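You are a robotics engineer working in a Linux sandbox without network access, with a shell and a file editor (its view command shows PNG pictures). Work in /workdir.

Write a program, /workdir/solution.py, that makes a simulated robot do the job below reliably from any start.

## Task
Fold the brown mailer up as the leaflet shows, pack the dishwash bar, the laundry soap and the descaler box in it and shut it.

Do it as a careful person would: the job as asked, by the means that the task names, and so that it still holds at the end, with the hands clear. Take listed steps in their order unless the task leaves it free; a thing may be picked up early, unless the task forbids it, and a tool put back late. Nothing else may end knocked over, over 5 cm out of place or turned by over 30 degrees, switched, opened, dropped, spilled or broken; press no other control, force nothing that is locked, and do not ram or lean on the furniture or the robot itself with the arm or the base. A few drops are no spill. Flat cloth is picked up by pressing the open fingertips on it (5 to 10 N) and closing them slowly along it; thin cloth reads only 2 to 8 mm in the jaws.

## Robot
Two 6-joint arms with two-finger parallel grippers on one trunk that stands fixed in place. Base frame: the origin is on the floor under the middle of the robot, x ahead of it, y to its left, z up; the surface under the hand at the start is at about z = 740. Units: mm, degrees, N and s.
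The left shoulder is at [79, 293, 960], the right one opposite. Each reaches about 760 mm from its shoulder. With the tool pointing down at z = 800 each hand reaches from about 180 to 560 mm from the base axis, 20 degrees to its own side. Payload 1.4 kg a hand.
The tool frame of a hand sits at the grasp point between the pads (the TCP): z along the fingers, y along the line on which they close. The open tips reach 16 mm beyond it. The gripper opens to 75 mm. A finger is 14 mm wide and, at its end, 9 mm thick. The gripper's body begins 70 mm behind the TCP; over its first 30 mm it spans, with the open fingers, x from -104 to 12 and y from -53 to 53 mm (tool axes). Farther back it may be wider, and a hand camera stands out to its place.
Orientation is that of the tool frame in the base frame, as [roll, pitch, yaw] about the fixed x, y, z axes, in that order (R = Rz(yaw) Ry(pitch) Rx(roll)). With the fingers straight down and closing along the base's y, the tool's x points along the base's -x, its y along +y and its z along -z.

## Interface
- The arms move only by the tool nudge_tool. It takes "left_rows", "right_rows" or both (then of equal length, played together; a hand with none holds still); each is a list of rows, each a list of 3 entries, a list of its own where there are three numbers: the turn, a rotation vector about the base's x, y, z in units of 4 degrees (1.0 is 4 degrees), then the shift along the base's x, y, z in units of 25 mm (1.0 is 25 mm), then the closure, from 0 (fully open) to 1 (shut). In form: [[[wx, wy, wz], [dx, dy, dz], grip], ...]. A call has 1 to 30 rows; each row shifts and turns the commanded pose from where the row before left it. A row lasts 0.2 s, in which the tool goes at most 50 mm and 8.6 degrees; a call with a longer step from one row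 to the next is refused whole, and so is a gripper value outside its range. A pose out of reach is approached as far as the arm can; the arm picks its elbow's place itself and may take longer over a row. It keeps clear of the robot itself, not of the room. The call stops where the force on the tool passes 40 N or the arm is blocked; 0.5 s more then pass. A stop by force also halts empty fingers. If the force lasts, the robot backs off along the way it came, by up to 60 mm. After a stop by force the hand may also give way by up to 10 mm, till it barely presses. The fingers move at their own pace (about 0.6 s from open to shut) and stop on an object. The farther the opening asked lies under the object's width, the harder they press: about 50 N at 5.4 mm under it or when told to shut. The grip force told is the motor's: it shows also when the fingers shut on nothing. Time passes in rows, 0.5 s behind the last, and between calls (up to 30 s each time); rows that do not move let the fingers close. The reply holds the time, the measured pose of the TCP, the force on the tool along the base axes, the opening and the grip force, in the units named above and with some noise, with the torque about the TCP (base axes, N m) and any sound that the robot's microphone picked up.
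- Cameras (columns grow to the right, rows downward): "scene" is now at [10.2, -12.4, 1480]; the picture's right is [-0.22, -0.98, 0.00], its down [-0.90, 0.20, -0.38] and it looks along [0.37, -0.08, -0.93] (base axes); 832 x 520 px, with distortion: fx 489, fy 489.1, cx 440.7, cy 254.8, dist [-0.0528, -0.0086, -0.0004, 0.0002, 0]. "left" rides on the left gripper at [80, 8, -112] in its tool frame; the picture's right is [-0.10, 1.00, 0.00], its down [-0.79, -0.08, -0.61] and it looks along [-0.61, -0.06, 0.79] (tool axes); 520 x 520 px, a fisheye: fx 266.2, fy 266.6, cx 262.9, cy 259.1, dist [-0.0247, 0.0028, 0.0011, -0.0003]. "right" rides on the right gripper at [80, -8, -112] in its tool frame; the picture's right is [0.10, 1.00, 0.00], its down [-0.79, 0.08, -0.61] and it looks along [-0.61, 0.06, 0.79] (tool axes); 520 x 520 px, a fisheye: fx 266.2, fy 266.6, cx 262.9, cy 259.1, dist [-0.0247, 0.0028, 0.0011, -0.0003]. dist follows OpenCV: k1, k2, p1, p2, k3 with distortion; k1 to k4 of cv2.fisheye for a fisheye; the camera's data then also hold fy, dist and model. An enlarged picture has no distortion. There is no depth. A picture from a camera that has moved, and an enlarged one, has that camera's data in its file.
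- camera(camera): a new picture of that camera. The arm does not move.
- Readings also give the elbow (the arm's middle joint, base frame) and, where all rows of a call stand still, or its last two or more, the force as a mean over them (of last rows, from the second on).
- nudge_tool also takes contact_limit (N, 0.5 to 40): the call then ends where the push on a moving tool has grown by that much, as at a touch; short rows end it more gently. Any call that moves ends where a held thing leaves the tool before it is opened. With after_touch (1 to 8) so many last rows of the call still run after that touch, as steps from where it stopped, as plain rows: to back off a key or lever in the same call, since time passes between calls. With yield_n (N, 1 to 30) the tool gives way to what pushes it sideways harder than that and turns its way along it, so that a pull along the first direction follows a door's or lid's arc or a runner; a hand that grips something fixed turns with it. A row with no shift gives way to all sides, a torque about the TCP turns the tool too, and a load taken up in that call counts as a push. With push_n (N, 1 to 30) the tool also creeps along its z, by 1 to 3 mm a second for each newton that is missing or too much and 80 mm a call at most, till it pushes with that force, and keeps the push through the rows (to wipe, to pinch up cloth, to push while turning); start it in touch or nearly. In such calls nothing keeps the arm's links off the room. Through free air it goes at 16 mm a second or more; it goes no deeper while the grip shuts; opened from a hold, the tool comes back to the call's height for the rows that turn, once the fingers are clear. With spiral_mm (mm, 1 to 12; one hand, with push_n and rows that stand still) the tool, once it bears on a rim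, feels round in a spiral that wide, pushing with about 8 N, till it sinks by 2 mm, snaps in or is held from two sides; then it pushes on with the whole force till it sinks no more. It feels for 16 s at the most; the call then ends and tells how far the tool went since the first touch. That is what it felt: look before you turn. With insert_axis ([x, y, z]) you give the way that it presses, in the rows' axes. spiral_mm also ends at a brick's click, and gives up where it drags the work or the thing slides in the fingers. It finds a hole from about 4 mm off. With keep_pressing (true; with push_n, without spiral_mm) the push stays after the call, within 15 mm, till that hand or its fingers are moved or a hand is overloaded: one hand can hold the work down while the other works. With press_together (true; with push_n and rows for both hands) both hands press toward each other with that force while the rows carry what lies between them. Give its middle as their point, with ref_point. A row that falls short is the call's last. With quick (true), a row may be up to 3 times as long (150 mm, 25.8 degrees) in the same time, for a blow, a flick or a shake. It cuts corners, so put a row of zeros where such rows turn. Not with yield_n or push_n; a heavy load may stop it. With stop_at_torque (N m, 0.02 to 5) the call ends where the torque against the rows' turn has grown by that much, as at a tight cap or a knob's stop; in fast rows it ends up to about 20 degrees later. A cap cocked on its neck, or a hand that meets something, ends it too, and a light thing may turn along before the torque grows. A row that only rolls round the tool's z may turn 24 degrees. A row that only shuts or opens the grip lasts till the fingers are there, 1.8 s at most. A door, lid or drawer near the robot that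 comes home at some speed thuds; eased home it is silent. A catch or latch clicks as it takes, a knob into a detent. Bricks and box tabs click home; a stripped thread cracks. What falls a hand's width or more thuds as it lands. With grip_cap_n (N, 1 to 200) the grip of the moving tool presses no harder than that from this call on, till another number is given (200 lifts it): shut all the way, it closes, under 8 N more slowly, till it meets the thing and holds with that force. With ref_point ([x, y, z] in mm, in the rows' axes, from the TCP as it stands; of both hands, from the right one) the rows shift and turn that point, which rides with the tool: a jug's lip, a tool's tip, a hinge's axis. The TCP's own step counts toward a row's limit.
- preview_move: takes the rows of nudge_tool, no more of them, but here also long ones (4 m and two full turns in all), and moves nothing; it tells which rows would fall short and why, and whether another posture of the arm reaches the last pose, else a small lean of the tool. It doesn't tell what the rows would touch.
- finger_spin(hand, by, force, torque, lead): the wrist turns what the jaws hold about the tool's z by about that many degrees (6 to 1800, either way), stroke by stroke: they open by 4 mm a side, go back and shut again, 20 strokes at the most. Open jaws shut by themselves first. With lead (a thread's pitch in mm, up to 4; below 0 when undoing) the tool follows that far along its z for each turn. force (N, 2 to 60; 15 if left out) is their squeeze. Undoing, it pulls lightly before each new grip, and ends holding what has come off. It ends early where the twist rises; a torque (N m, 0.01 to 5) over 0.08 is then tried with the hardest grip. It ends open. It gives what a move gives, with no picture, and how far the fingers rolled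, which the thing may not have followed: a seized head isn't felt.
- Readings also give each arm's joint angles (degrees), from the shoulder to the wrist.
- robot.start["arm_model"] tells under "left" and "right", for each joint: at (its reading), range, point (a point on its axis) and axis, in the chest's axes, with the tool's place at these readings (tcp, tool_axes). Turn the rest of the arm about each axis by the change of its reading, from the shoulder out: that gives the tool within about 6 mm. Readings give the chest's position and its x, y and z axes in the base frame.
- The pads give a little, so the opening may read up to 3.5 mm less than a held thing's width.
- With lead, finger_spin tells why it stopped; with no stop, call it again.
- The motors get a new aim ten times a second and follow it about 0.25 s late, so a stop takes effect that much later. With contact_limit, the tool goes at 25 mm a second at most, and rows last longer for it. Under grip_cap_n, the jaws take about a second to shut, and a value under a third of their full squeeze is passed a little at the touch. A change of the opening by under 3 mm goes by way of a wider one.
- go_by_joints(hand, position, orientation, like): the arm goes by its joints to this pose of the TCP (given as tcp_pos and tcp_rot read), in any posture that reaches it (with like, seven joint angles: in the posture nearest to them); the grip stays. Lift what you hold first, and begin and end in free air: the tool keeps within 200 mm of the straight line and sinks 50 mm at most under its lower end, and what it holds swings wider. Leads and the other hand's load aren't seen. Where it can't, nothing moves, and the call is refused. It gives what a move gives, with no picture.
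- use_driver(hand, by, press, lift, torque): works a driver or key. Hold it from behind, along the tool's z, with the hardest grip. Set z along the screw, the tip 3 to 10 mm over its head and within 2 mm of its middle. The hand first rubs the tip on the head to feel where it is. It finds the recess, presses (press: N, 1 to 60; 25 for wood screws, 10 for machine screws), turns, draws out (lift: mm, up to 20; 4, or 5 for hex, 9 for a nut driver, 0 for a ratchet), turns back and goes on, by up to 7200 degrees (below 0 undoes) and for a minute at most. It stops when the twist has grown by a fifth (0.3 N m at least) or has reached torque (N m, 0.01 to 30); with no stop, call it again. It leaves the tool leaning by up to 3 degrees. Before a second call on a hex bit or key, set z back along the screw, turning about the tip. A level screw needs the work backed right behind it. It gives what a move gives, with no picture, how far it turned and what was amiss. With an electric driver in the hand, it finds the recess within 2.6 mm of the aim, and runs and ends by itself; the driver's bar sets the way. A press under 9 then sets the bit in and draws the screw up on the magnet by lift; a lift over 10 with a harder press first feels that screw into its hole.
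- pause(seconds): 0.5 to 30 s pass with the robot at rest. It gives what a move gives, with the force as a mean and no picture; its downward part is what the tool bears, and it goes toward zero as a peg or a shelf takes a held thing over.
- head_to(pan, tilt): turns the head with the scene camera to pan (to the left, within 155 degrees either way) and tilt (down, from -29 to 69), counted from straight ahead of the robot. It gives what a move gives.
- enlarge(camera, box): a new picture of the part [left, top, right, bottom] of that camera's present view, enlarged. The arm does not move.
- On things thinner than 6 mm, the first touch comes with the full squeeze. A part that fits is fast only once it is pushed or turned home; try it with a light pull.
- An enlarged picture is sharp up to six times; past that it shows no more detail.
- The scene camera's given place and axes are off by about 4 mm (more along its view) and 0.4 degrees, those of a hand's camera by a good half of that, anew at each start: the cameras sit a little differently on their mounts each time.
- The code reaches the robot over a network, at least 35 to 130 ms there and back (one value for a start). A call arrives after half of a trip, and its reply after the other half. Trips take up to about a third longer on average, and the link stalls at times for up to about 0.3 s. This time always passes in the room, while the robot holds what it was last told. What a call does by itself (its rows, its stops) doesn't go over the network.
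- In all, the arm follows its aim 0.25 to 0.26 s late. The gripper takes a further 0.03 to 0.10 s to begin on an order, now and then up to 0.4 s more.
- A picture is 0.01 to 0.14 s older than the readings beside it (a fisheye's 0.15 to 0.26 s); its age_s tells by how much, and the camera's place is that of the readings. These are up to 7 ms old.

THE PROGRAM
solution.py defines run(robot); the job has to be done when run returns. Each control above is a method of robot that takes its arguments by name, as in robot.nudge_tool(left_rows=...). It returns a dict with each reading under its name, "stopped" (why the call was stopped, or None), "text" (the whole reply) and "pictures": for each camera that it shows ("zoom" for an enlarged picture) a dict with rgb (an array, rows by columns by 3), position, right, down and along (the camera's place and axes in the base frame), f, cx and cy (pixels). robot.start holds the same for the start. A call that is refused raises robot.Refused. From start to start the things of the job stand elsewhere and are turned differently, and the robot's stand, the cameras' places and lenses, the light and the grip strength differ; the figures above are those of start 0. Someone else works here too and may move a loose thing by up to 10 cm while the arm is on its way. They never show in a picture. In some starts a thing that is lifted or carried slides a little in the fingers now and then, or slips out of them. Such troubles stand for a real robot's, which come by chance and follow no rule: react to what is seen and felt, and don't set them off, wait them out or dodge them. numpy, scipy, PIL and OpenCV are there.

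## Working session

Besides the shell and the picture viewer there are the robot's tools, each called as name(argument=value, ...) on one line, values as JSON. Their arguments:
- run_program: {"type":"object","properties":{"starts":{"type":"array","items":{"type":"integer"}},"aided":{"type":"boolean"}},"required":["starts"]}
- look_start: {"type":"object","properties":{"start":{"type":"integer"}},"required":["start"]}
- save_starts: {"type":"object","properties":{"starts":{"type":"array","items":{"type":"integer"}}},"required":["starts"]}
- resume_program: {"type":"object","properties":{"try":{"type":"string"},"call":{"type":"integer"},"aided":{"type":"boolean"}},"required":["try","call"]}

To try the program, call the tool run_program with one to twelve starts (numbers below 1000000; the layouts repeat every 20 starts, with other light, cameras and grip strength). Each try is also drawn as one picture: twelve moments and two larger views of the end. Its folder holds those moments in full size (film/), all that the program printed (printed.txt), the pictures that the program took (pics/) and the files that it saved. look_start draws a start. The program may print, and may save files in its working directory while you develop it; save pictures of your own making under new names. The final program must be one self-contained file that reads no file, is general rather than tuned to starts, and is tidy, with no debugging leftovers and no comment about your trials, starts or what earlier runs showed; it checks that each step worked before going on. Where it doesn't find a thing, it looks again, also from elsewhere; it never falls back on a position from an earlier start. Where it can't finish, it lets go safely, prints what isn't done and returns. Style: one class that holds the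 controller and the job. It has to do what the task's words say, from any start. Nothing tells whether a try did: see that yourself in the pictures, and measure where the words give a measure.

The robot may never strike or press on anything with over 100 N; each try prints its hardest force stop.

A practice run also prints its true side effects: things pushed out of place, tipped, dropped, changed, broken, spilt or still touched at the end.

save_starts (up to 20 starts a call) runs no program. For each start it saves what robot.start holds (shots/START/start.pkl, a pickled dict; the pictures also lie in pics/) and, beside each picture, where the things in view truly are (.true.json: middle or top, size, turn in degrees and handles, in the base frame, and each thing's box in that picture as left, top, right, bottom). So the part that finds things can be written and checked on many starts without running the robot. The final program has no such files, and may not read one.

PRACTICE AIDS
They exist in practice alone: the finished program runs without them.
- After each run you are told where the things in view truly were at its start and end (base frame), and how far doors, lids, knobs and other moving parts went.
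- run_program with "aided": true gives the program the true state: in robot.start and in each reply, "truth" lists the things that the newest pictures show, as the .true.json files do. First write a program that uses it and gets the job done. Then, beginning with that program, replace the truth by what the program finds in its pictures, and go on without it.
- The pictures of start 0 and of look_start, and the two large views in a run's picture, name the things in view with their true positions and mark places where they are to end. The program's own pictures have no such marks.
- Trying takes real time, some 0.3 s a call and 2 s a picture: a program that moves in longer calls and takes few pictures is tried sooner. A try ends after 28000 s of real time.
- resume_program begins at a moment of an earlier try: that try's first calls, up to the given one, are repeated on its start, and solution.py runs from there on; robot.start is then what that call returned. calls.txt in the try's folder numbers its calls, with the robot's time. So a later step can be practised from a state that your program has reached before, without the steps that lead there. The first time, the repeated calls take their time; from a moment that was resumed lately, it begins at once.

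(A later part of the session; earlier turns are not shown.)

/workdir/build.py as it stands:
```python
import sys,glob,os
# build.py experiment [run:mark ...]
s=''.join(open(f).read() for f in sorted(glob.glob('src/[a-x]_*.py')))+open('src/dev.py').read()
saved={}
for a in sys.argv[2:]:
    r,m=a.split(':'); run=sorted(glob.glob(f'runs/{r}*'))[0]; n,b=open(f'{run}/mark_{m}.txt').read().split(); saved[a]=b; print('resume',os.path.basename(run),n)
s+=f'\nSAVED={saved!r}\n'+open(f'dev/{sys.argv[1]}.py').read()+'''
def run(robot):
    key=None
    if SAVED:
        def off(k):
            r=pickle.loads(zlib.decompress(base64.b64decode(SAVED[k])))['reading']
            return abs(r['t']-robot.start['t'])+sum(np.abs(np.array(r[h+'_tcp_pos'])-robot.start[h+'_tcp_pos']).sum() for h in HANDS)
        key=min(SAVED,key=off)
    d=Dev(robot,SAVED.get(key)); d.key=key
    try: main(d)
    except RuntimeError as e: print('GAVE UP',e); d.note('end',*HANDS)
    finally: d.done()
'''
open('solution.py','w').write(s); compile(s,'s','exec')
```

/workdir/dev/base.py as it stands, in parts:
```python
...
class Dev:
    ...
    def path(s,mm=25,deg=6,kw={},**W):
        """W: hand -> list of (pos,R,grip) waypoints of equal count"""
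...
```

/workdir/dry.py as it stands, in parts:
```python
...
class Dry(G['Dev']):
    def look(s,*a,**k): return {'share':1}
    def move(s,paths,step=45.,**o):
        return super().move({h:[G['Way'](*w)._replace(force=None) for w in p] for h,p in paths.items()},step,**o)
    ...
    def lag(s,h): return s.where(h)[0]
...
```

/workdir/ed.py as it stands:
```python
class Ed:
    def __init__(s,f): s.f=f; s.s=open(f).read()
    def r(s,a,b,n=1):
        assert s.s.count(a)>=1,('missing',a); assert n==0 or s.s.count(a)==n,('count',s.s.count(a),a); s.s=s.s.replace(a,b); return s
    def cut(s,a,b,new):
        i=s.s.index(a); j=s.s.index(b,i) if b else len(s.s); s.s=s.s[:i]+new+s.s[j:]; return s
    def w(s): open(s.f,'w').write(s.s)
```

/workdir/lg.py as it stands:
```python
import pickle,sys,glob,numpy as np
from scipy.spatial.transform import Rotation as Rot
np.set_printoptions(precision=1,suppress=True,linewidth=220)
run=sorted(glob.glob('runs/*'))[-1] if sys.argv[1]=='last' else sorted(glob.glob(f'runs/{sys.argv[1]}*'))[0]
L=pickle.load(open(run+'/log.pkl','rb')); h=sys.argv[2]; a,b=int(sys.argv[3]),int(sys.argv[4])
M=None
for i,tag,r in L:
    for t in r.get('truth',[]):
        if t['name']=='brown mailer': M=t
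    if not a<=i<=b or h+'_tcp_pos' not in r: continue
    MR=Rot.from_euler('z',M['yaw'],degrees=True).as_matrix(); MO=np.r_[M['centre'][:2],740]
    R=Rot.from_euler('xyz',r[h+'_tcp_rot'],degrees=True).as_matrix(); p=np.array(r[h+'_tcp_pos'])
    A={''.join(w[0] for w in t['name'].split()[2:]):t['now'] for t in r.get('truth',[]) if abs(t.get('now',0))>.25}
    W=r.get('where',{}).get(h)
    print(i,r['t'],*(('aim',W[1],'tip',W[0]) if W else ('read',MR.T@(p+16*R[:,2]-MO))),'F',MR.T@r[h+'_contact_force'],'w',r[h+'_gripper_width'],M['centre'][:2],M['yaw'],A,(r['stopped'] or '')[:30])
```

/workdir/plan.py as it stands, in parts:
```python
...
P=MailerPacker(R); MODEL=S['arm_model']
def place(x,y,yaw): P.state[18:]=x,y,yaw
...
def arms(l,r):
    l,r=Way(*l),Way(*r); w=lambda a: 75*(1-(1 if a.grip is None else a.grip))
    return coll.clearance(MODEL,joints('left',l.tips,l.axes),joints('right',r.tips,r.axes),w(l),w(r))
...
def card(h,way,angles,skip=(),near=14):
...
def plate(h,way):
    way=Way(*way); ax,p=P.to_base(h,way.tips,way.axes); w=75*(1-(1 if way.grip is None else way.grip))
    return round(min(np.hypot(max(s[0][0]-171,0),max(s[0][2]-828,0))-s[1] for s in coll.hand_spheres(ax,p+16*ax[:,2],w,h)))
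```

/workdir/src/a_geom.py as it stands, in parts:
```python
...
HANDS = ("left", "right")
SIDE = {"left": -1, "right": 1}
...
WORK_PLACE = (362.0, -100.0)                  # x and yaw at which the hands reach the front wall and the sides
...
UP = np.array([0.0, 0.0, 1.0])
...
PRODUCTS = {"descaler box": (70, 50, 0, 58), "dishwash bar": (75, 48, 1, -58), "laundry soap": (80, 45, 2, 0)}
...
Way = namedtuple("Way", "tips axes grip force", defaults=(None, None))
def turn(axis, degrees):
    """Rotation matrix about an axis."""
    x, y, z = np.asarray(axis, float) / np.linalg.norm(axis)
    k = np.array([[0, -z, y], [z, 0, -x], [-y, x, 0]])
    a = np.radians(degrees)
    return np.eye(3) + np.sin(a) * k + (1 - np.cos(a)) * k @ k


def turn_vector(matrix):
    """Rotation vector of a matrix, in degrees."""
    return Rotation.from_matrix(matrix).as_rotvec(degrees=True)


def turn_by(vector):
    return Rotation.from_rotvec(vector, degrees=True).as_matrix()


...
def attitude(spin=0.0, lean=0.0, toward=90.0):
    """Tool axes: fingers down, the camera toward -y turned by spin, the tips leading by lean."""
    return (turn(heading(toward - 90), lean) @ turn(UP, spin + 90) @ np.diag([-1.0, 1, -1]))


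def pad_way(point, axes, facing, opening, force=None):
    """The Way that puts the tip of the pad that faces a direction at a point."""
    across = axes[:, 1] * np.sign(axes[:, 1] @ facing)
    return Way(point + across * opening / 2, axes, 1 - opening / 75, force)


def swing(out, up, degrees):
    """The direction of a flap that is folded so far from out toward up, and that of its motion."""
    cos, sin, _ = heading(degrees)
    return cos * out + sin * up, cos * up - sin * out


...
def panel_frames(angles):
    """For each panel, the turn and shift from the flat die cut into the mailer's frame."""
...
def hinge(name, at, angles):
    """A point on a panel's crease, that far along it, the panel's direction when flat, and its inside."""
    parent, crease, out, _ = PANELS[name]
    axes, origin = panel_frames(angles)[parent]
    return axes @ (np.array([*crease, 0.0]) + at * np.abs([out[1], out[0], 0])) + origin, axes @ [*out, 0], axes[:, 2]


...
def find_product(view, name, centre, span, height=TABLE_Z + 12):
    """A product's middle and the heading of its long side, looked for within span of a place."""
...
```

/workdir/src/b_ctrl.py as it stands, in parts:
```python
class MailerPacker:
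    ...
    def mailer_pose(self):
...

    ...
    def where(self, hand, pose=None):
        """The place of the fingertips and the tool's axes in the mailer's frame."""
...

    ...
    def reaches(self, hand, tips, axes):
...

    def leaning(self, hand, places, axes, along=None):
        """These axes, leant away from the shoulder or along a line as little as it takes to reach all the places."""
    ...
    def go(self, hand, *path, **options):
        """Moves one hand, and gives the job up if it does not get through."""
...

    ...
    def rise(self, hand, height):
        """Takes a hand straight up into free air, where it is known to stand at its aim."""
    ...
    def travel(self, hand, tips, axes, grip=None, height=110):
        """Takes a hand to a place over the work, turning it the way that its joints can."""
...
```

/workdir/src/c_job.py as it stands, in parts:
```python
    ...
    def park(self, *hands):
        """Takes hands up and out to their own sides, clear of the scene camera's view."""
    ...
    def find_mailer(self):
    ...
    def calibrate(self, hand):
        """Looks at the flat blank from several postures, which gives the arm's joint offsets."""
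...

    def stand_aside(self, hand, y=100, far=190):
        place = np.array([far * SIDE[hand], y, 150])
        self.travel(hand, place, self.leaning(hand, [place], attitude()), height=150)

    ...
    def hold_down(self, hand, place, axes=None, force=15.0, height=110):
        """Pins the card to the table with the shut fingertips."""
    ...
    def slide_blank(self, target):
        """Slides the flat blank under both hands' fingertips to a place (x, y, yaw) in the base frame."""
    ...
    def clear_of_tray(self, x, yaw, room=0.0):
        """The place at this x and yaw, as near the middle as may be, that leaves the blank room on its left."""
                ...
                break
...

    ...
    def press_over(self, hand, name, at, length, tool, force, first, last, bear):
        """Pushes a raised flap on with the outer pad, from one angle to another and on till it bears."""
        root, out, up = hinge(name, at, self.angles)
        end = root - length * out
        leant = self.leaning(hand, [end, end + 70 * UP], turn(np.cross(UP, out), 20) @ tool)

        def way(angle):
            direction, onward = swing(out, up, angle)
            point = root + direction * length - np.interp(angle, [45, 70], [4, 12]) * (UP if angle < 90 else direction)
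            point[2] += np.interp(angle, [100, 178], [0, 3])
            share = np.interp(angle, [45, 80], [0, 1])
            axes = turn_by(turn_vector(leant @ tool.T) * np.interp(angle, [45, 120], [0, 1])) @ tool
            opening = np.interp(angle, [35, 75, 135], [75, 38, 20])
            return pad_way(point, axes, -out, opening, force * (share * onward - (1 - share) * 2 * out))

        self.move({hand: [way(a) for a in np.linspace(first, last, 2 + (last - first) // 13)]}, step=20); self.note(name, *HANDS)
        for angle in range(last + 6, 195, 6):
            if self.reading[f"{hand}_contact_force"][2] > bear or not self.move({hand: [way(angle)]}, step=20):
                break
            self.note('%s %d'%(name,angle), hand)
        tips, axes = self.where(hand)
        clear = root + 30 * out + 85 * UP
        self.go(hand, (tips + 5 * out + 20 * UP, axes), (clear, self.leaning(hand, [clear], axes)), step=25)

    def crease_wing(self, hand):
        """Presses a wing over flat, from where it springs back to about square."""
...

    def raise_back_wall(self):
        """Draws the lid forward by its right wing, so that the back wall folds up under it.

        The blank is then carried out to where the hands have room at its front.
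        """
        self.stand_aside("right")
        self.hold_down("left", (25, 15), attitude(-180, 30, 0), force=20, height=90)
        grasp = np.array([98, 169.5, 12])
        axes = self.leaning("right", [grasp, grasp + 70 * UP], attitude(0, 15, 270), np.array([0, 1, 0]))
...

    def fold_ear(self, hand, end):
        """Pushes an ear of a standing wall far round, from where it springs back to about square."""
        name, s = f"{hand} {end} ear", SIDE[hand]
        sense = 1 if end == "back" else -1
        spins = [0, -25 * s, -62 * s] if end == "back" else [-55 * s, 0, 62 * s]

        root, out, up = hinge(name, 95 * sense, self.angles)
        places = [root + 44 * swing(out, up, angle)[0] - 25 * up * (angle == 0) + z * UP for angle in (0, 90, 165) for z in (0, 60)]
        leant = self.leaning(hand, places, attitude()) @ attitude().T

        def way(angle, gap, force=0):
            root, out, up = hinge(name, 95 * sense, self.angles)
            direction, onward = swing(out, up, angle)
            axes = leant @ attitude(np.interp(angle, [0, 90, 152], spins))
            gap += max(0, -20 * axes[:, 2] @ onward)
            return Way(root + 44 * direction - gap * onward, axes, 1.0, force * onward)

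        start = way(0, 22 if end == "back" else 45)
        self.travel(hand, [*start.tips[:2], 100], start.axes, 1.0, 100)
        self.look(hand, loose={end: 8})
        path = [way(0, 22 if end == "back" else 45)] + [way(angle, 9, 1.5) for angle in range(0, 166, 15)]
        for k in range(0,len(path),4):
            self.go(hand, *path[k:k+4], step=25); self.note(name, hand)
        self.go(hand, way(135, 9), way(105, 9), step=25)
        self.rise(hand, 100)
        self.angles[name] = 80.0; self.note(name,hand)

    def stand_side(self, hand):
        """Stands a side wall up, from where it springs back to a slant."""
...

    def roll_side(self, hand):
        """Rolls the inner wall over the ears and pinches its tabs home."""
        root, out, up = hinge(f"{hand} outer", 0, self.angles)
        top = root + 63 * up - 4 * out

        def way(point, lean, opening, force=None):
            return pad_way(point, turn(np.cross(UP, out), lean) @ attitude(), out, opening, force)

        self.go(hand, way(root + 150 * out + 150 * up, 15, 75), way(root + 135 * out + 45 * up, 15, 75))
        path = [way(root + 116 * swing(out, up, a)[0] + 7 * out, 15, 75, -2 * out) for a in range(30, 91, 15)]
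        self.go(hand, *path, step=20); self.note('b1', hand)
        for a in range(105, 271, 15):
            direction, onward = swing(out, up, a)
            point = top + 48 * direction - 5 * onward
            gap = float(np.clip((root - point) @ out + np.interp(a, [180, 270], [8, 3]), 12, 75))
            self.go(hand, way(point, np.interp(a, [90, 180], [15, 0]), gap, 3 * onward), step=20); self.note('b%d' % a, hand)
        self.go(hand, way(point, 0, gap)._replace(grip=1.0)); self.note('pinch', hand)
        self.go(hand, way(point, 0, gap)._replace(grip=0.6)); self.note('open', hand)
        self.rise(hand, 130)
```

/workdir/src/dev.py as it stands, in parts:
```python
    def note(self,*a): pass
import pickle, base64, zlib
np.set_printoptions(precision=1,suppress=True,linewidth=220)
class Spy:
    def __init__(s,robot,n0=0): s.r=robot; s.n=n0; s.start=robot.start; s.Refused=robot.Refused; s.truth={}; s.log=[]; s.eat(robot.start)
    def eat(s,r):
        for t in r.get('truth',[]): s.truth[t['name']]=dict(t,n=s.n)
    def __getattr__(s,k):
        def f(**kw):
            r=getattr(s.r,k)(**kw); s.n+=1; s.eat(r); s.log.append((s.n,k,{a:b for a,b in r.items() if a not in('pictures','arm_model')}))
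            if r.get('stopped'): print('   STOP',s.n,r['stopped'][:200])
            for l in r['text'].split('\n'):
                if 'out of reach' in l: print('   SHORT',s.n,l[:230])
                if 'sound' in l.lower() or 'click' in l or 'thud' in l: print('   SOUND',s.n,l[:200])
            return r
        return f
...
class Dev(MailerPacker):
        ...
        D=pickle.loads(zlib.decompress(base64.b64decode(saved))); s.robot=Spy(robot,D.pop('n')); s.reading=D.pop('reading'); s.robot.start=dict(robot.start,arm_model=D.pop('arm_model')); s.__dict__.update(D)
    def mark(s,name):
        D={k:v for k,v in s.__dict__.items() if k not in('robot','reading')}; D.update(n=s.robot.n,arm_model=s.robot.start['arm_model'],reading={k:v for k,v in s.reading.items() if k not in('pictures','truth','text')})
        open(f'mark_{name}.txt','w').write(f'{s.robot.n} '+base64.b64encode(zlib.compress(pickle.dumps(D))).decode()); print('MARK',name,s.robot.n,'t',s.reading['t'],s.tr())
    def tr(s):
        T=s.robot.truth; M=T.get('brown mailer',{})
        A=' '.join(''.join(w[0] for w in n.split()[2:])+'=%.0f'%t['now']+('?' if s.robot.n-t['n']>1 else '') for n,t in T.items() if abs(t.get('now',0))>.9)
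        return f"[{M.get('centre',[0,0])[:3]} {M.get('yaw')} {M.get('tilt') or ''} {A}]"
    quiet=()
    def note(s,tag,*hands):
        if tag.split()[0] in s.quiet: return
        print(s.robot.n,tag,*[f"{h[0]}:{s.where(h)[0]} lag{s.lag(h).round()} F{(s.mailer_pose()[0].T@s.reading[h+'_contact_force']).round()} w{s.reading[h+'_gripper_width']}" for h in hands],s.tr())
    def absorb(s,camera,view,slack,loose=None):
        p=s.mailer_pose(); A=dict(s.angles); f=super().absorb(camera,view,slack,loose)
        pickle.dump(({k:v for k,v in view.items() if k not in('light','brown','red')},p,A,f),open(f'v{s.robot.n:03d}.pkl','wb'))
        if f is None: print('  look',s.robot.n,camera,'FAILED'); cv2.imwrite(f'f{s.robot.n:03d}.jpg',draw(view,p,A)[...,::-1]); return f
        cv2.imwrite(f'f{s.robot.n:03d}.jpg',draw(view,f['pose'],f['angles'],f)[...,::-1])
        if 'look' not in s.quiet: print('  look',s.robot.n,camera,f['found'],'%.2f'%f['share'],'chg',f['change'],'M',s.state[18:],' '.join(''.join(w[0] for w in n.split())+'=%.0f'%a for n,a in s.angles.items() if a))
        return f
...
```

View /workdir/tmp/a.png

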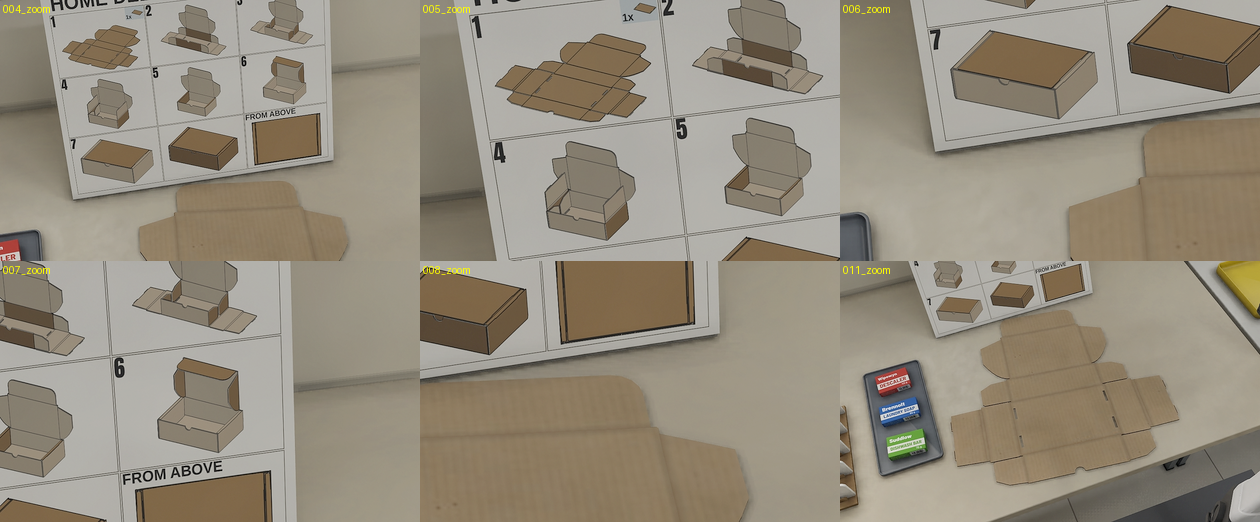

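```bash
cd /workdir && cat > tmp/p3.py <<'E'
import sys; sys.path.insert(0,'/workdir')
from plan import *
A=dict(back=60,lid=-66,**{'right wing':90,'left wing':90})
def push(angle,at,tool):
    root,out,up=hinge('front',at,{}); d,on=swing(out,up,angle)
    leant=turn(np.cross(UP,out),20)@tool
    axes=turn_by(turn_vector(leant@tool.T)*np.interp(angle,[45,120],[0,1]))@tool
    return pad_way(root+d*62-10*(UP if angle<90 else d),axes,-out,np.interp(angle,[35,75,135],[75,38,20]))
res=[]
for at in(-60,-80):
  for pl in (5,14,22):
    tool=attitude(-90,pl,0)
    for px in (-20,0,20):
      for py in (15,30):
        for spin in (0,45,90):
          for lean in (15,25):
            for tw in (135,180,225):
              pin=Way(np.array([px,py,3.]),attitude(spin,lean,tw),1.)
              if px-at>85: continue
              place(360,-180,-97)
              if not P.reaches('right',pin.tips,pin.axes): continue
              cd=min(card('right',pin,{**A,'front':f},skip=('floor',))[0] for f in (30,140))
              if cd<8: continue
              c=min(arms(push(a,at,tool),pin)[0] for a in (60,100,140))
              res.append((min(c,60),cd,at,pl,px,py,spin,lean,tw))
res.sort(reverse=True)
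for r in res[:14]: print(r)
for off in (40,60): print(off,[r for r in res if r[4]-r[2]<=off][:4])
for pl in (5,14,22):
  for yaw in (-90,-100):
    place(360,-180,yaw); w=push(25,-70,attitude(-90,pl,0)); w=w._replace(tips=w.tips+[0,-10,0]); print(pl,yaw,P.reaches('left',w.tips,w.axes),plate('left',w))
E
time python3 tmp/p3.py
```

```text
(53, 14, -60, 22, 20, 30, 45, 25, 180)
(53, 14, -80, 22, 0, 30, 45, 25, 180)
(43, 21, -60, 22, 20, 15, 45, 25, 180)
(43, 21, -80, 22, 0, 15, 45, 25, 180)
(43, 14, -60, 14, 20, 30, 45, 25, 180)
(43, 14, -80, 14, 0, 30, 45, 25, 180)
(42, 11, -60, 22, 20, 30, 45, 15, 180)
(42, 11, -80, 22, 0, 30, 45, 15, 180)
(41, 14, -60, 22, 0, 30, 45, 25, 180)
(41, 14, -80, 22, -20, 30, 45, 25, 180)
(40, 13, -60, 22, 20, 30, 90, 25, 225)
(40, 13, -80, 22, 0, 30, 90, 25, 225)
(37, 13, -60, 14, 20, 30, 90, 25, 225)
(37, 13, -80, 14, 0, 30, 90, 25, 225)
40 [(33, 13, -60, 5, -20, 30, 90, 25, 225), (31, 13, -60, 22, -20, 30, 90, 25, 225), (31, 13, -60, 14, -20, 30, 90, 25, 225), (27, 14, -60, 22, -20, 30, 45, 25, 180)]
60 [(41, 14, -60, 22, 0, 30, 45, 25, 180), (41, 14, -80, 22, -20, 30, 45, 25, 180), (35, 13, -60, 22, 0, 30, 90, 25, 225), (35, 13, -80, 22, -20, 30, 90, 25, 225)]
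5 -90 True 36
5 -100 True 39
14 -90 True 36
14 -100 True 45
22 -90 True 36
22 -100 True 49
real	1m7.005s
user	0m53.281s
sys	0m4.497s
```

```bash
cd /workdir && cat > tmp/edit1.py <<'E'
import sys; sys.path.insert(0,'/workdir')
from ed import Ed
e=Ed('src/c_job.py')
e.r('''    def stand_aside(self, hand, y=100, far=190):
        place = np.array([far * SIDE[hand], y, 150])
        self.travel(hand, place, self.leaning(hand, [place], attitude()), height=150)''',
'''    def stand_aside(self, hand, y=100, far=190, height=150):
        place = np.array([far * SIDE[hand], y, 150])
        self.travel(hand, place, self.leaning(hand, [place], attitude()), height=height)''')
e.r("for angle in range(last + 6, 195, 6):","for angle in range(last + 6, last + 25, 6):")
e.cut("    def raise_back_wall","    def fold_ear",'''    def take_wing(self):
        """Grasps the right wing next to the lid; gives the tips' place and the tool's axes."""
        lid_axes, lid_origin = panel_frames(self.angles)["lid"]
        grasp = lid_origin + lid_axes @ [98, 169.5, 10.5]
        axes = self.leaning("right", [grasp, grasp + 70 * UP], attitude(0, 15 - grasp[2] / 6, 270), np.array([0, 1, 0]))
        self.travel("right", grasp + 70 * UP, axes, 0.2, grasp[2] + 70)
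        self.look("right")
        lid_axes, lid_origin = panel_frames(self.angles)["lid"]
        grasp = lid_origin + lid_axes @ [98, 169.5, 10.5]
        self.go("right", (grasp, axes))
        self.go("right", (grasp, axes, 1.0))
        if self.reading["right_gripper_width"] < 0.8:
            raise RuntimeError("the wing is not in the jaws")
        return self.where("right")[0], axes

    def leave_wing(self, slack):
        self.go("right", (*self.where("right"), 0.6))
        self.rise("right", 170)
        self.look("right", slack=slack, loose={"back": 8, "lid": 10})

    def raise_back_wall(self):
        """Draws the lid forward by its right wing, so that the back wall folds up under it."""
        self.stand_aside("right")
        self.hold_down("left", (25, 15), attitude(-180, 30, 0), force=20, height=90)
        tips, axes = self.take_wing()
        root, out, up = hinge("back", 98, {})
        lever = tips - root - 63 * out

        def way(angle, share=1.0):
            rotation = turn([1, 0, 0], np.interp(angle, [0, 30, 110, 165], [0, 12, 15, 40]))
            marks = [0, 30, 60, 100, 125, 145, 165]
            push = [0, np.interp(angle, marks, [0, -4, -8, -10, -6, -3, -2]), np.interp(angle, marks, [6, 6, 4, 0, -8, -14, -18])]
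            return Way(root + 63 * swing(out, up, angle)[0] + rotation @ lever, rotation @ axes, None, share * np.array(push))

        def fold(angle, end, step):
            share = 1.0
            for _ in range(12):
                before = angle
                free = self.move({"right": [way(angle + step, share)]}, step=15)
                tips, held = self.where("right")
                _, y, z = tips - held @ axes.T @ lever - root
                angle = np.degrees(np.arctan2(z, y)); self.note('z %d %.1f'%(angle,share),'right')
                if angle > end or (angle > 130 and (not free or self.reading["right_contact_force"][2] > 12)):
                    return angle
                share = min(share + 0.15, 1.6) if angle < before + step / 2 else max(share - 0.1, 1.0)
            raise RuntimeError("the back wall does not fold")

        angle = fold(0, 108, 17)
        self.go("left", ([-10, -10, 60], attitude(-180, 30, 0)), ([-100, -20, 150], attitude(-150, 30, 0)))
        angle = fold(angle, 155, 6)
        self.go("right", *map(way, np.linspace(angle, 66, 6), (0.5, 0.4, 0.3, 0.2, 0.1, 0)), step=15); self.note('rest','right')
        self.angles.update(back=62.0, lid=-66.0)
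        self.leave_wing(8)

    def drag_to_work_place(self):
        """Drags the blank by its wing to where the hands have room at its front and sides."""
        target = self.clear_of_tray(*WORK_PLACE, 5)
        for _ in range(3):
            x, y, yaw = target - self.state[self.SLOT["mailer"]]
            if abs(x) < 10 and abs(y) < 15 and abs(yaw) < 6:
                return
            tips, axes = self.take_wing()
            shift = self.mailer_pose()[0].T @ [x, y, 0]
            ends = [(turn(UP, yaw * f) @ tips + shift * f - 3 * UP, turn(UP, yaw * f) @ axes) for f in (0.33, 0.67, 1)]
            self.go("right", *ends, step=25)
            self.go("right", (2 * ends[-1][0] - self.where("right")[0] + 3 * UP, ends[-1][1]))
            self.state[self.SLOT["mailer"]], self.frame = target, {}; self.note('carry','right')
            self.leave_wing(12)

    def start_front_wall(self):
        """Pins the front wall and lifts the floor off the table, which leaves the wall at a slant."""
        self.stand_aside("left", -70, 250)
        tips, axes = self.take_wing()
        pin = np.array([-60, -85])
        self.travel("left", [*pin, 80], self.leaning("left", [[*pin, 3], [*pin, 80]], attitude(-90, 10, 0)), 1.0, 80)
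        self.look("left")
        self.hold_down("left", pin, attitude(-90, 10, 0), force=18, height=80)
        front, back = hinge("front", 98, {})[0], hinge("back", 98, {})[0]
        wall = hinge("lid", 98, self.angles)[0] - back

        def way(angle, pull=3):
            floor, link, tool = (turn([1, 0, 0], share * angle) for share in (1, 1.2, 0.5))
            return Way(front + floor @ (back - front) + link @ wall + tool @ (tips - back - wall), tool @ axes,
                       None, pull * link @ wall / 63)

        for a in (20, 40, 60):
            self.go("right", way(a - 10), way(a), step=20); self.note('floor %d' % a, *HANDS)
        self.go("right", way(45, 1), way(30, 1), step=20); self.note('floor', *HANDS)
        place, held = self.where("left")
        self.go("left", (place + [0, -5, 60], held), (place + [-90, -5, 80], held), step=25)
        self.go("right", way(15, 0), way(0, 0), step=20)
        self.angles["front"] = 25.0
        self.leave_wing(8); self.note('floor', 'right')

    def raise_front_wall(self):
        """Presses the slanting front wall over, nearly in line with the pin."""
        self.hold_down("right", (10, 28), attitude(45, 25, 180), force=18, height=140)
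        root, out, up = hinge("front", -60, self.angles)
        tool = attitude(-90, 20, 0)

        def beside():
            return pad_way(root + 62.3 * swing(out, up, self.angles["front"])[0] + 10 * out - 8 * UP, tool, -out, 75).tips

        self.travel("left", beside() + 55 * UP, tool, 0.0, 75)
        self.look("left", loose={"front": 8})
        self.go("left", (beside(), tool))
        self.press_over("left", "front", -60, 62.3, tool, 4.5, int(self.angles["front"]), 136, 14)
        self.angles["front"] = 70.0
        self.stand_aside("left", -70, 230, 80)

''')
e.cut("    def roll_side","    def note" if "    def note" in e.s else None,'''    def hold_back_wall(self, hand):
        """Grasps an ear of the back wall and sets it on the floor, which holds that wall upright."""
        name = f"{hand} back ear"

        def way(angle, extra=0.0, grip=None):
            root, out, up = hinge(name, 102, {**self.angles, "back": angle})
            tips = root + 40 * swing(out, up, self.angles[name])[0] + extra * UP
            return Way(tips, attitude(0, np.interp(angle, [58, 93], [5, 32]), 90), grip)

        start = way(self.angles["back"], 60)
        self.travel(hand, start.tips, start.axes, 0.4, 120)
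        self.look(hand, loose={"back": 8, name: 8})
        self.go(hand, way(self.angles["back"]))
        self.go(hand, way(self.angles["back"], grip=1.0)); self.note('grasp', hand)
        if self.reading[f"{hand}_gripper_width"] < 0.8:
            raise RuntimeError("the ear is not in the jaws")
        self.go(hand, way(70, -4), way(82, -6), way(93, -14), step=15); self.note('held', hand)
        self.angles["back"] = 92.0

    def roll_side(self, hand):
        """Rolls the inner wall over the ears and pinches it."""
        root, out, up = hinge(f"{hand} outer", -10, self.angles)
        top = root + 63 * up - 4 * out

        def way(point, lean, opening, force=None):
            return pad_way(point, turn(np.cross(UP, out), lean) @ attitude(0, 20), out, opening, force)

        self.go(hand, way(root + 150 * out + 150 * up, 15, 75), way(root + 135 * out + 45 * up, 15, 75))
        path = [way(root + 116 * swing(out, up, a)[0] + 7 * out, 15, 75, -2 * out) for a in range(30, 91, 15)]
        self.go(hand, *path, step=20); self.note('b1', hand)
        for a in range(105, 271, 15):
            direction, onward = swing(out, up, a)
            point = top + 48 * direction - 5 * onward
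            gap = float(np.clip((root - point) @ out + np.interp(a, [180, 270], [8, 3]), 12, 75))
            self.go(hand, way(point, np.interp(a, [90, 180, 240], [15, 10, 0]), gap, 3 * onward), step=20); self.note('b%d' % a, hand)
        self.go(hand, way(point, 0, gap)._replace(grip=1.0)); self.note('pinch', hand)

''')
e.w()
e=Ed('src/dev.py')
e.cut("    def tr(s):","    quiet=()",'''    last={}
    def tr(s,full=False):
        T=s.robot.truth; M=T.get('brown mailer',{}); now={''.join(w[0] for w in n.split()[2:]):round(t['now']) for n,t in T.items() if 'now' in t}
        now['M']=(*map(round,M.get('centre',[0,0])[:2]),round(M.get('yaw',0)),M.get('tilt'))
        A=' '.join(f'{k}={v}'.replace(', ',',') for k,v in now.items() if (v if full else v!=s.last.get(k,0))); s.last=now
        return A
''')
e.r("s.reading['t'],s.tr())","s.reading['t'],s.tr(True))")
e.r('''f"{h[0]}:{s.where(h)[0]} lag{s.lag(h).round()} F{(s.mailer_pose()[0].T@s.reading[h+'_contact_force']).round()} w{s.reading[h+'_gripper_width']}"''','''f"{h[0]}:{I(s.where(h)[0])} lag{I(s.lag(h))} F{I(s.mailer_pose()[0].T@s.reading[h+'_contact_force'])} w{s.reading[h+'_gripper_width']}"''')
e.r("class Spy:","I=lambda v: ','.join(str(int(round(x))) for x in v)\nclass Spy:")
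e.r("'chg',f['change'],'M',s.state[18:],","'M',I(s.state[18:]),")
e.w()
E
python3 tmp/edit1.py && grep -n "def note" src/*.py; cat > dev/x1.py <<'E'
STEPS=['slid','z','start','front','lears','ears','stood','held','rolled']
def main(d):
    todo=STEPS[STEPS.index(d.key.split(':')[1])+1:] if d.key else STEPS
    for step in todo:
        d.quiet=('look','lift','touch','right','left','z','rest') if step in('slid','z') else ('touch','left','right','lift')
        if step=='slid':
            view=d.find_mailer()
            d.products={n:find_product(view,n,(450,180),330) for n in PRODUCTS}
            d.calibrate('right'); d.park('right'); d.calibrate('left')
            d.slide_blank(d.clear_of_tray(float(np.clip(d.state[18]-80,310,355)),-58))
        if step=='z': d.crease_wing('right'); d.crease_wing('left'); d.raise_back_wall()
        if step=='start': d.drag_to_work_place(); d.start_front_wall()
        if step=='front': d.raise_front_wall()
        if step=='lears':
            d.hold_down('right',(85,-15),attitude(0,20,150),height=140)
            d.fold_ear('left','front'); d.fold_ear('left','back')
        if step=='ears':
            d.stand_aside('left',0); d.stand_aside('right',0,230)
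            d.hold_down('left',(-70,-15),attitude(0,20,30),height=140)
            d.fold_ear('right','front'); d.fold_ear('right','back')
        if step=='stood': d.stand_side('right')
        if step=='held': d.hold_back_wall('left')
        if step=='rolled': d.roll_side('right')
        d.mark(step)
E
python3 build.py x1 054_start17:z 054_start14:z && python3 dry.py 24
```

```text
src/dev.py:1:    def note(self,*a): pass
src/dev.py:42:    def note(s,tag,*hands):
resume 054_start17 110
resume 054_start14 102
dry 054_start17:z
  mark start 180.9
  mark front 199.5
  mark lears 229.3
  mark ears 262.5
  mark stood 283.3
   DRY reach {'left': ('row', 3, array([434., -73., 872.]), array([44., 79.,  2., 88., 94., 33.]), np.float64(24.0))} ['hold_back_wall', 'travel']
   DRY reach {'left': ('row', 1, array([435., -74., 812.]), array([44., 82.,  8., 84., 94., 33.]), np.float64(21.0))} ['hold_back_wall']
   DRY reach {'left': ('row', 0, array([434., -73., 811.]), array([44., 67., 40., 66., 94., 33.]), np.float64(8.8))} ['hold_back_wall']
  mark held 289.5
  mark rolled 304.9
dry 054_start14:z
  mark start 179.7
  mark front 198.5
  mark lears 228.3
  mark ears 261.3
  mark stood 282.1
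  mark held 288.3
  mark rolled 303.5
```

```bash
cd /workdir && python3 - <<'E'
from ed import Ed
e=Ed('src/c_job.py')
e.cut('''        def way(angle, extra=0.0, grip=None):''','''        self.look(hand, loose={"back": 8, name: 8})''','''        def place(angle):
            root, out, up = hinge(name, 102, {**self.angles, "back": angle})
            return root + 40 * swing(out, up, self.angles[name])[0]

        slant = self.angles["back"]
        axes = self.leaning(hand, [place(slant), place(slant) + 60 * UP], attitude(), np.array([0, 1, 0]))

        def way(angle, extra=0.0, grip=None):
            return Way(place(angle) + extra * UP, turn([1, 0, 0], 0.85 * (angle - slant)) @ axes, grip)

        self.travel(hand, place(slant) + 60 * UP, axes, 0.4, 120)
''')
e.w()
E
python3 build.py x1 054_start17:z 054_start14:z && python3 dry.py 24 && python3 build.py x1 054_start17:z 054_start14:z
```

```text
resume 054_start17 110
resume 054_start14 102
dry 054_start17:z
  mark start 180.9
  mark front 199.5
  mark lears 229.3
  mark ears 262.5
  mark stood 283.3
  mark held 289.7
  mark rolled 305.1
dry 054_start14:z
  mark start 179.7
  mark front 198.5
  mark lears 228.3
  mark ears 261.3
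  mark stood 282.1
  mark held 288.3
  mark rolled 303.5
resume 054_start17 110
resume 054_start14 102
```

resume_program(try="054_start17", call=110, aided=true)

```text
start 17: the program ran to its end; ended at 325 s after 131 calls; force stops 1, the hardest at 41 N; side effects: parcel left front ear is still touched; parcel left back ear is still touched; parcel right inner is still touched; picture: runs/056_start17/film.png
truly, at the start (base frame, mm): brown mailer middle [333.0, -169.0, 741.0], turned -89.0 degrees; dishwash bar middle [358.0, 175.0, 752.0], turned -110.0 degrees; brown mailer inside top [337.0, -169.0, 743.0], turned -89.0 degrees; laundry soap middle [439.0, 151.0, 752.0], turned -107.0 degrees; descaler box middle [520.0, 127.0, 752.0], turned -103.0 degrees; brown mailer back wall middle [431.0, -168.0, 741.0], turned to -0.0 degrees (shut 90.0, open 0.0); brown mailer front wall middle [235.0, -170.0, 741.0], turned to 0.0 degrees (shut 90.0, open 0.0); brown mailer right outer wall middle [334.0, -309.0, 741.0], turned to 0.0 degrees (shut 90.0, open 0.0); brown mailer right back ear middle [431.0, -303.0, 741.0], turned to 0.0 degrees (shut 90.0, open 0.0); brown mailer right wall top middle [335.0, -344.0, 741.0], turned to 0.0 degrees (shut 90.0, open 0.0); brown mailer left outer wall middle [331.0, -29.0, 741.0], turned to 0.0 degrees (shut 90.0, open 0.0); brown mailer right front ear middle [238.0, -305.0, 741.0], turned to 0.0 degrees (shut 90.0, open 0.0); brown mailer left inner wall middle [330.0, 40.0, 741.0], turned to 0.0 degrees (shut 90.0, open 0.0); brown mailer left back ear middle [428.0, -33.0, 741.0], turned to 0.0 degrees (shut 90.0, open 0.0); brown mailer lid middle [527.0, -167.0, 741.0], turned to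 -0.0 degrees (shut 90.0, open 0.0); brown mailer left wall top middle [331.0, 6.0, 741.0], turned to 0.0 degrees (shut 90.0, open 0.0)
truly, at the end (base frame, mm): brown mailer middle [382.0, -175.0, 742.0], turned -94.0 degrees; dishwash bar middle [358.0, 175.0, 752.0], turned -110.0 degrees; brown mailer inside top [386.0, -176.0, 743.0], turned -94.0 degrees; laundry soap middle [439.0, 151.0, 752.0], turned -107.0 degrees; descaler box middle [520.0, 127.0, 752.0], turned -103.0 degrees; brown mailer left back ear middle [431.0, -72.0, 776.0], turned to 86.4 degrees (shut 90.0, open 0.0); brown mailer right front ear middle [322.0, -274.0, 781.0], turned to 94.3 degrees (shut 90.0, open 0.0); brown mailer right wall top middle [373.0, -281.0, 808.0], turned to 6.0 degrees (shut 90.0, open 0.0); brown mailer right inner wall middle [376.0, -249.0, 812.0], turned to 81.3 degrees (shut 90.0, open 0.0); brown mailer left outer wall middle [393.0, -36.0, 742.0], turned to 0.8 degrees (shut 90.0, open 0.0); brown mailer right outer wall middle [373.0, -282.0, 773.0], turned to 92.0 degrees (shut 90.0, open 0.0); brown mailer left front ear middle [339.0, -62.0, 781.0], turned to 80.9 degrees (shut 90.0, open 0.0); brown mailer left wall top middle [395.0, -1.0, 743.0], turned to 0.4 degrees (shut 90.0, open 0.0); brown mailer right back ear middle [416.0, -276.0, 776.0], turned to 103.6 degrees (shut 90.0, open 0.0); brown mailer left inner wall middle [398.0, 33.0, 743.0], turned to 0.3 degrees (shut 90.0, open 0.0); brown mailer front wall middle [303.0, -169.0, 770.0], turned to 66.2 degrees (shut 90.0, open 0.0)
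truly, parts that move: brown mailer back wall turns from 90 (shut) to 0 (open) degrees: -0 at the start, -0 to 82.6 on the way, 82.2 at the end; brown mailer front wall turns from 90 (shut) to 0 (open) degrees: 0 at the start, 0 to 145.6 on the way, 66.2 at the end; brown mailer right outer wall turns from 90 (shut) to 0 (open) degrees: 0 at the start, 0 to 93.4 on the way, 92 at the end; brown mailer right back ear turns from 90 (shut) to 0 (open) degrees: 0 at the start, -0.7 to 165.3 on the way, 103.6 at the end; brown mailer right wall top turns from 90 (shut) to 0 (open) degrees: 0 at the start, -0.6 to 32 on the way, 6 at the end; brown mailer left outer wall turns from 90 (shut) to 0 (open) degrees: 0 at the start, 0 to 1.9 on the way, 0.8 at the end; brown mailer right front ear turns from 90 (shut) to 0 (open) degrees: 0 at the start, -23 to 159.7 on the way, 94.3 at the end; brown mailer left inner wall turns from 90 (shut) to 0 (open) degrees: 0 at the start, 0 to 0.3 on the way, 0.3 at the end
57 llw=92 lbe=-1 rfe=-8 M=(366,-180,-99,0)
  look 160 left 205 0.98 M 355,-186,-99 rw=91 lw=92 b=55 l=-66 f=67
  look 168 left 234 0.98 M 358,-188,-99 rw=90 lw=93 b=55 l=-67 f=67 lfe=80
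MARK lears 174 t 234.1 rlw=90 l=-63 lfe=88 rbe=-1 fw=65 bw=52 llw=92 lbe=84 rfe=-8 M=(364,-180,-99,0)
  look 184 right 187 0.84 M 356,-184,-99 rw=91 lw=93 b=55 l=-68 f=70 lfe=80 lbe=80
  look 192 right 187 0.99 M 355,-184,-98 rw=91 lw=92 b=50 l=-63 f=70 lfe=80 lbe=81 rfe=80
MARK ears 198 t 268.3 rlw=94 l=-63 lfe=84 rbe=85 fw=64 bw=50 llw=92 lbe=70 rfe=81 M=(362,-180,-99,0)
  look 200 right 159 0.87 M 353,-183,-99 rw=91 lw=92 b=48 l=-61 f=65 lfe=80 lbe=81 rfe=80 rbe=80 ro=-0
  look 210 right 159 0.87 M 352,-183,-99 rw=91 lw=91 b=47 l=-61 f=65 lfe=80 lbe=81 rfe=80 rbe=80 ro=-0
  look 217 right 154 0.83 M 352,-182,-99 rw=91 lw=91 b=47 l=-60 f=65 lfe=80 lbe=81 rfe=80 rbe=80 ro=0
225 up r:56,1,123 lag4,-1,0 F1,-2,1 w75.0 rbe=84 row=80 rwt=25 riw=9 rfe=85 M=(362,-179,-99,0)
226 back r:170,-2,73 lag3,-2,1 F-1,-1,0 w75.0 row=36 rwt=14 riw=3 rfe=81
227 rel r:173,-3,149 lag2,-1,-1 F1,1,-1 w75.0 
MARK stood 227 t 305.2 rlw=94 l=-63 lfe=84 rbe=84 fw=64 bw=50 llw=92 lbe=70 row=36 rwt=14 riw=3 rfe=81 M=(362,-179,-99,0)
  look 230 left 215 0.89 M 355,-181,-99 rw=94 lw=93 b=49 l=-63 f=65 lfe=80 lbe=71 rfe=80 rbe=82 ro=0
232 grasp l:-114,62,54 lag4,0,1 F-1,-1,1 w1.9 lfe=81 lbe=89 rwt=13 rfe=80 M=(368,-170,-97,1)
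233 held l:-110,40,42 lag8,14,21 F-2,-3,19 w1.9 lfe=82 fw=66 bw=83 low=1 lbe=87 M=(380,-176,-95,1)
MARK held 233 t 312.9 rlw=94 l=-63 lfe=82 rbe=84 fw=66 bw=83 low=1 llw=92 lbe=87 row=36 rwt=13 riw=3 rfe=80 M=(380,-176,-95,1)
235 b1 r:149,-14,108 lag3,-3,-1 F2,2,-1 w74.9 bw=82 row=80 rwt=19 riw=5 rfe=85 M=(381,-176,-95,1)
236 b105 r:102,-14,109 lag3,-2,-2 F1,0,1 w19.3 rbe=90 row=90 rwt=20 riw=6 rfe=93
237 b120 r:97,-14,104 lag3,-2,-1 F2,-1,0 w32.3 rbe=93 row=91 rwt=29 riw=11 rfe=96
238 b135 r:94,-14,98 lag4,-2,1 F3,0,3 w41.9 rbe=106 row=92 rwt=30 riw=18 rfe=99 M=(381,-176,-95,0)
239 b150 r:93,-14,88 lag5,-1,1 F3,0,4 w50.6 lfe=81 rbe=113 row=93 rwt=24 riw=37
240 b165 r:92,-14,77 lag5,-1,2 F5,0,6 w57.4 rbe=123 lbe=86 rwt=13 riw=63 rfe=98 M=(382,-175,-94,0)
   STOP 241 stopped in row 1 (right hand): the force on the tool passed its limit at 41 N (the readings are from after the stop); the commanded pose is now the measured one
GAVE UP the right hand was stopped on its way
241 end l:-112,43,46 lag0,0,0 F-1,-1,6 w1.9 r:94,-14,72 lag0,0,0 F4,-2,11 w60.1 rbe=104 row=92 rwt=6 riw=81 rfe=94
```

```bash
cd /workdir && head -22 runs/056_start17/printed.txt | cut -c1-200; ls runs/056_start17/film; python3 lg.py 056 right 238 241
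```

```text
  look 112 right 190 0.87 M 337,-187,-93 rw=87 lw=93 b=58 l=-71
116 carry r:99,137,54 lag0,1,-1 F1,-3,0 w1.7 rlw=90 l=-68 rbe=-1 bw=56 llw=93 lbe=-1 M=(361,-173,-99,0)
  look 119 right 237 0.95 M 353,-178,-99 rw=89 lw=93 b=54 l=-67
  look 122 right 209 0.92 M 352,-178,-99 rw=89 lw=93 b=54 l=-67
  look 126 left 155 0.95 M 352,-181,-99 rw=89 lw=93 b=55 l=-67
131 floor 20 l:-61,-87,2 lag7,8,11 F1,1,20 w0.0 r:96,120,116 lag-3,3,-3 F0,1,-2 w1.9 rlw=89 l=-78 fw=20 low=2 llw=92 M=(358,-174,-99,20)
132 floor 40 l:-61,-87,2 lag6,6,11 F-2,-1,18 w0.0 r:96,69,165 lag-3,8,-1 F0,3,-2 w1.9 l=-90 fw=38 bw=60 M=(346,-174,-99,39)
133 floor 60 l:-61,-87,2 lag6,4,11 F-1,-2,17 w0.0 r:96,10,192 lag-4,16,3 F-1,5,-4 w2.2 rlw=88 l=-100 fw=55 bw=64 M=(329,-173,-101,56)
134 floor l:-60,-87,1 lag7,6,10 F0,-1,19 w0.0 r:100,91,142 lag1,1,-1 F0,-3,-1 w2.2 rlw=90 l=-84 fw=30 bw=56 M=(349,-177,-100,30)
  look 139 right 235 0.95 M 355,-184,-98 rw=90 lw=93 b=56 l=-67 f=25
139 floor r:95,145,170 lag0,0,0 F-1,2,0 w29.7 l=-69 lfe=1 fw=25 bw=58 low=1 M=(364,-179,-98,0)
MARK start 139 t 183.6 rlw=90 l=-69 lfe=1 rbe=-1 fw=25 bw=58 low=1 llw=92 lbe=-1 M=(364,-179,-98,0)
  look 145 left 128 0.88 M 354,-184,-98 rw=91 lw=93 b=55 l=-66 f=26
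147 front l:-59,-24,41 lag3,-9,-1 F-3,-6,3 w20.8 r:14,26,3 lag-9,8,8 F1,3,20 w0.1 lfe=0 fw=129 bw=57 low=0 M=(366,-180,-99,0)
148 front 142 l:-59,-21,37 lag3,-8,1 F-4,-5,5 w20.9 lfe=-1 fw=135 rfe=-1
149 front 148 l:-60,-19,35 lag4,-7,4 F-1,-6,8 w20.8 lfe=-6 fw=138 rfe=-6
150 front 154 l:-60,-18,33 lag5,-6,6 F-3,-6,12 w20.8 lfe=-14 fw=142 rfe=-14
151 front 160 l:-60,-16,30 lag5,-5,9 F-3,-8,16 w20.6 lfe=-23 fw=146 rfe=-23
MARK front 153 t 203.5 rlw=90 l=-69 lfe=-8 rbe=-1 fw=78 bw=57 llw=92 lbe=-1 rfe=-8 M=(366,-180,-99,0)
  look 160 left 205 0.98 M 355,-186,-99 rw=91 lw=92 b=55 l=-66 f=67
  look 168 left 234 0.98 M 358,-188,-99 rw=90 lw=93 b=55 l=-67 f=67 lfe=80
MARK lears 174 t 234.1 rlw=90 l=-63 lfe=88 rbe=-1 fw=65 bw=52 llw=92 lbe=84 rfe=-8 M=(364,-180,-99,0)
00_149s.png
01_157s.png
02_178s.png
03_188s.png
04_198s.png
05_220s.png
06_233s.png
07_261s.png
08_276s.png
09_291s.png
10_324s.png
11_325s.png
238 321.0 aim [ 90.3 -12.4  97.4] tip [ 93.8 -14.1  97.9] F [ 3.1 -0.4  2.9] w 41.9 [381.0, -176.0] -95.0 {'lbe': 86.8, 'riw': 18.2, 'rwt': 29.6, 'low': 1.3, 'rfe': 98.9, 'lfe': 81.7, 'lwt': 0.4, 'row': 92.2, 'liw': 0.3, 'rbe': 106.2, 'bw': 82.2} 
239 322.3 aim [ 87.8 -12.9  87. ] tip [ 92.5 -14.2  87.7] F [ 3.5 -0.6  3.6] w 50.6 [381.0, -176.0] -95.0 {'lbe': 86.6, 'riw': 37.1, 'rwt': 24.0, 'rfe': 99.3, 'low': 0.9, 'lfe': 81.3, 'row': 92.8, 'lwt': 0.4, 'rbe': 113.1, 'liw': 0.3, 'bw': 82.2} 
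240 323.6 aim [ 86.8 -13.3  75.2] tip [ 91.8 -14.2  77.4] F [ 5.1 -0.7  6.4] w 57.4 [382.0, -175.0] -94.0 {'lbe': 86.5, 'rfe': 98.2, 'rwt': 12.8, 'riw': 63.3, 'low': 0.9, 'lfe': 81.1, 'row': 93.4, 'lwt': 0.4, 'rbe': 122.9, 'liw': 0.3, 'fw': 66.1} 
241 324.7 aim [ 94.4 -14.1  71.5] tip [ 94.4 -14.1  71.5] F [ 3.5 -2.8 10.9] w 60.1 [382.0, -175.0] -94.0 {'lbe': 86.4, 'rfe': 94.3, 'rwt': 6.0, 'riw': 81.3, 'low': 0.8, 'row': 92.0, 'lfe': 80.9, 'lwt': 0.4, 'rbe': 103.7, 'liw': 0.3, 'fw': 66.2} stopped in row 1 (right hand):
```

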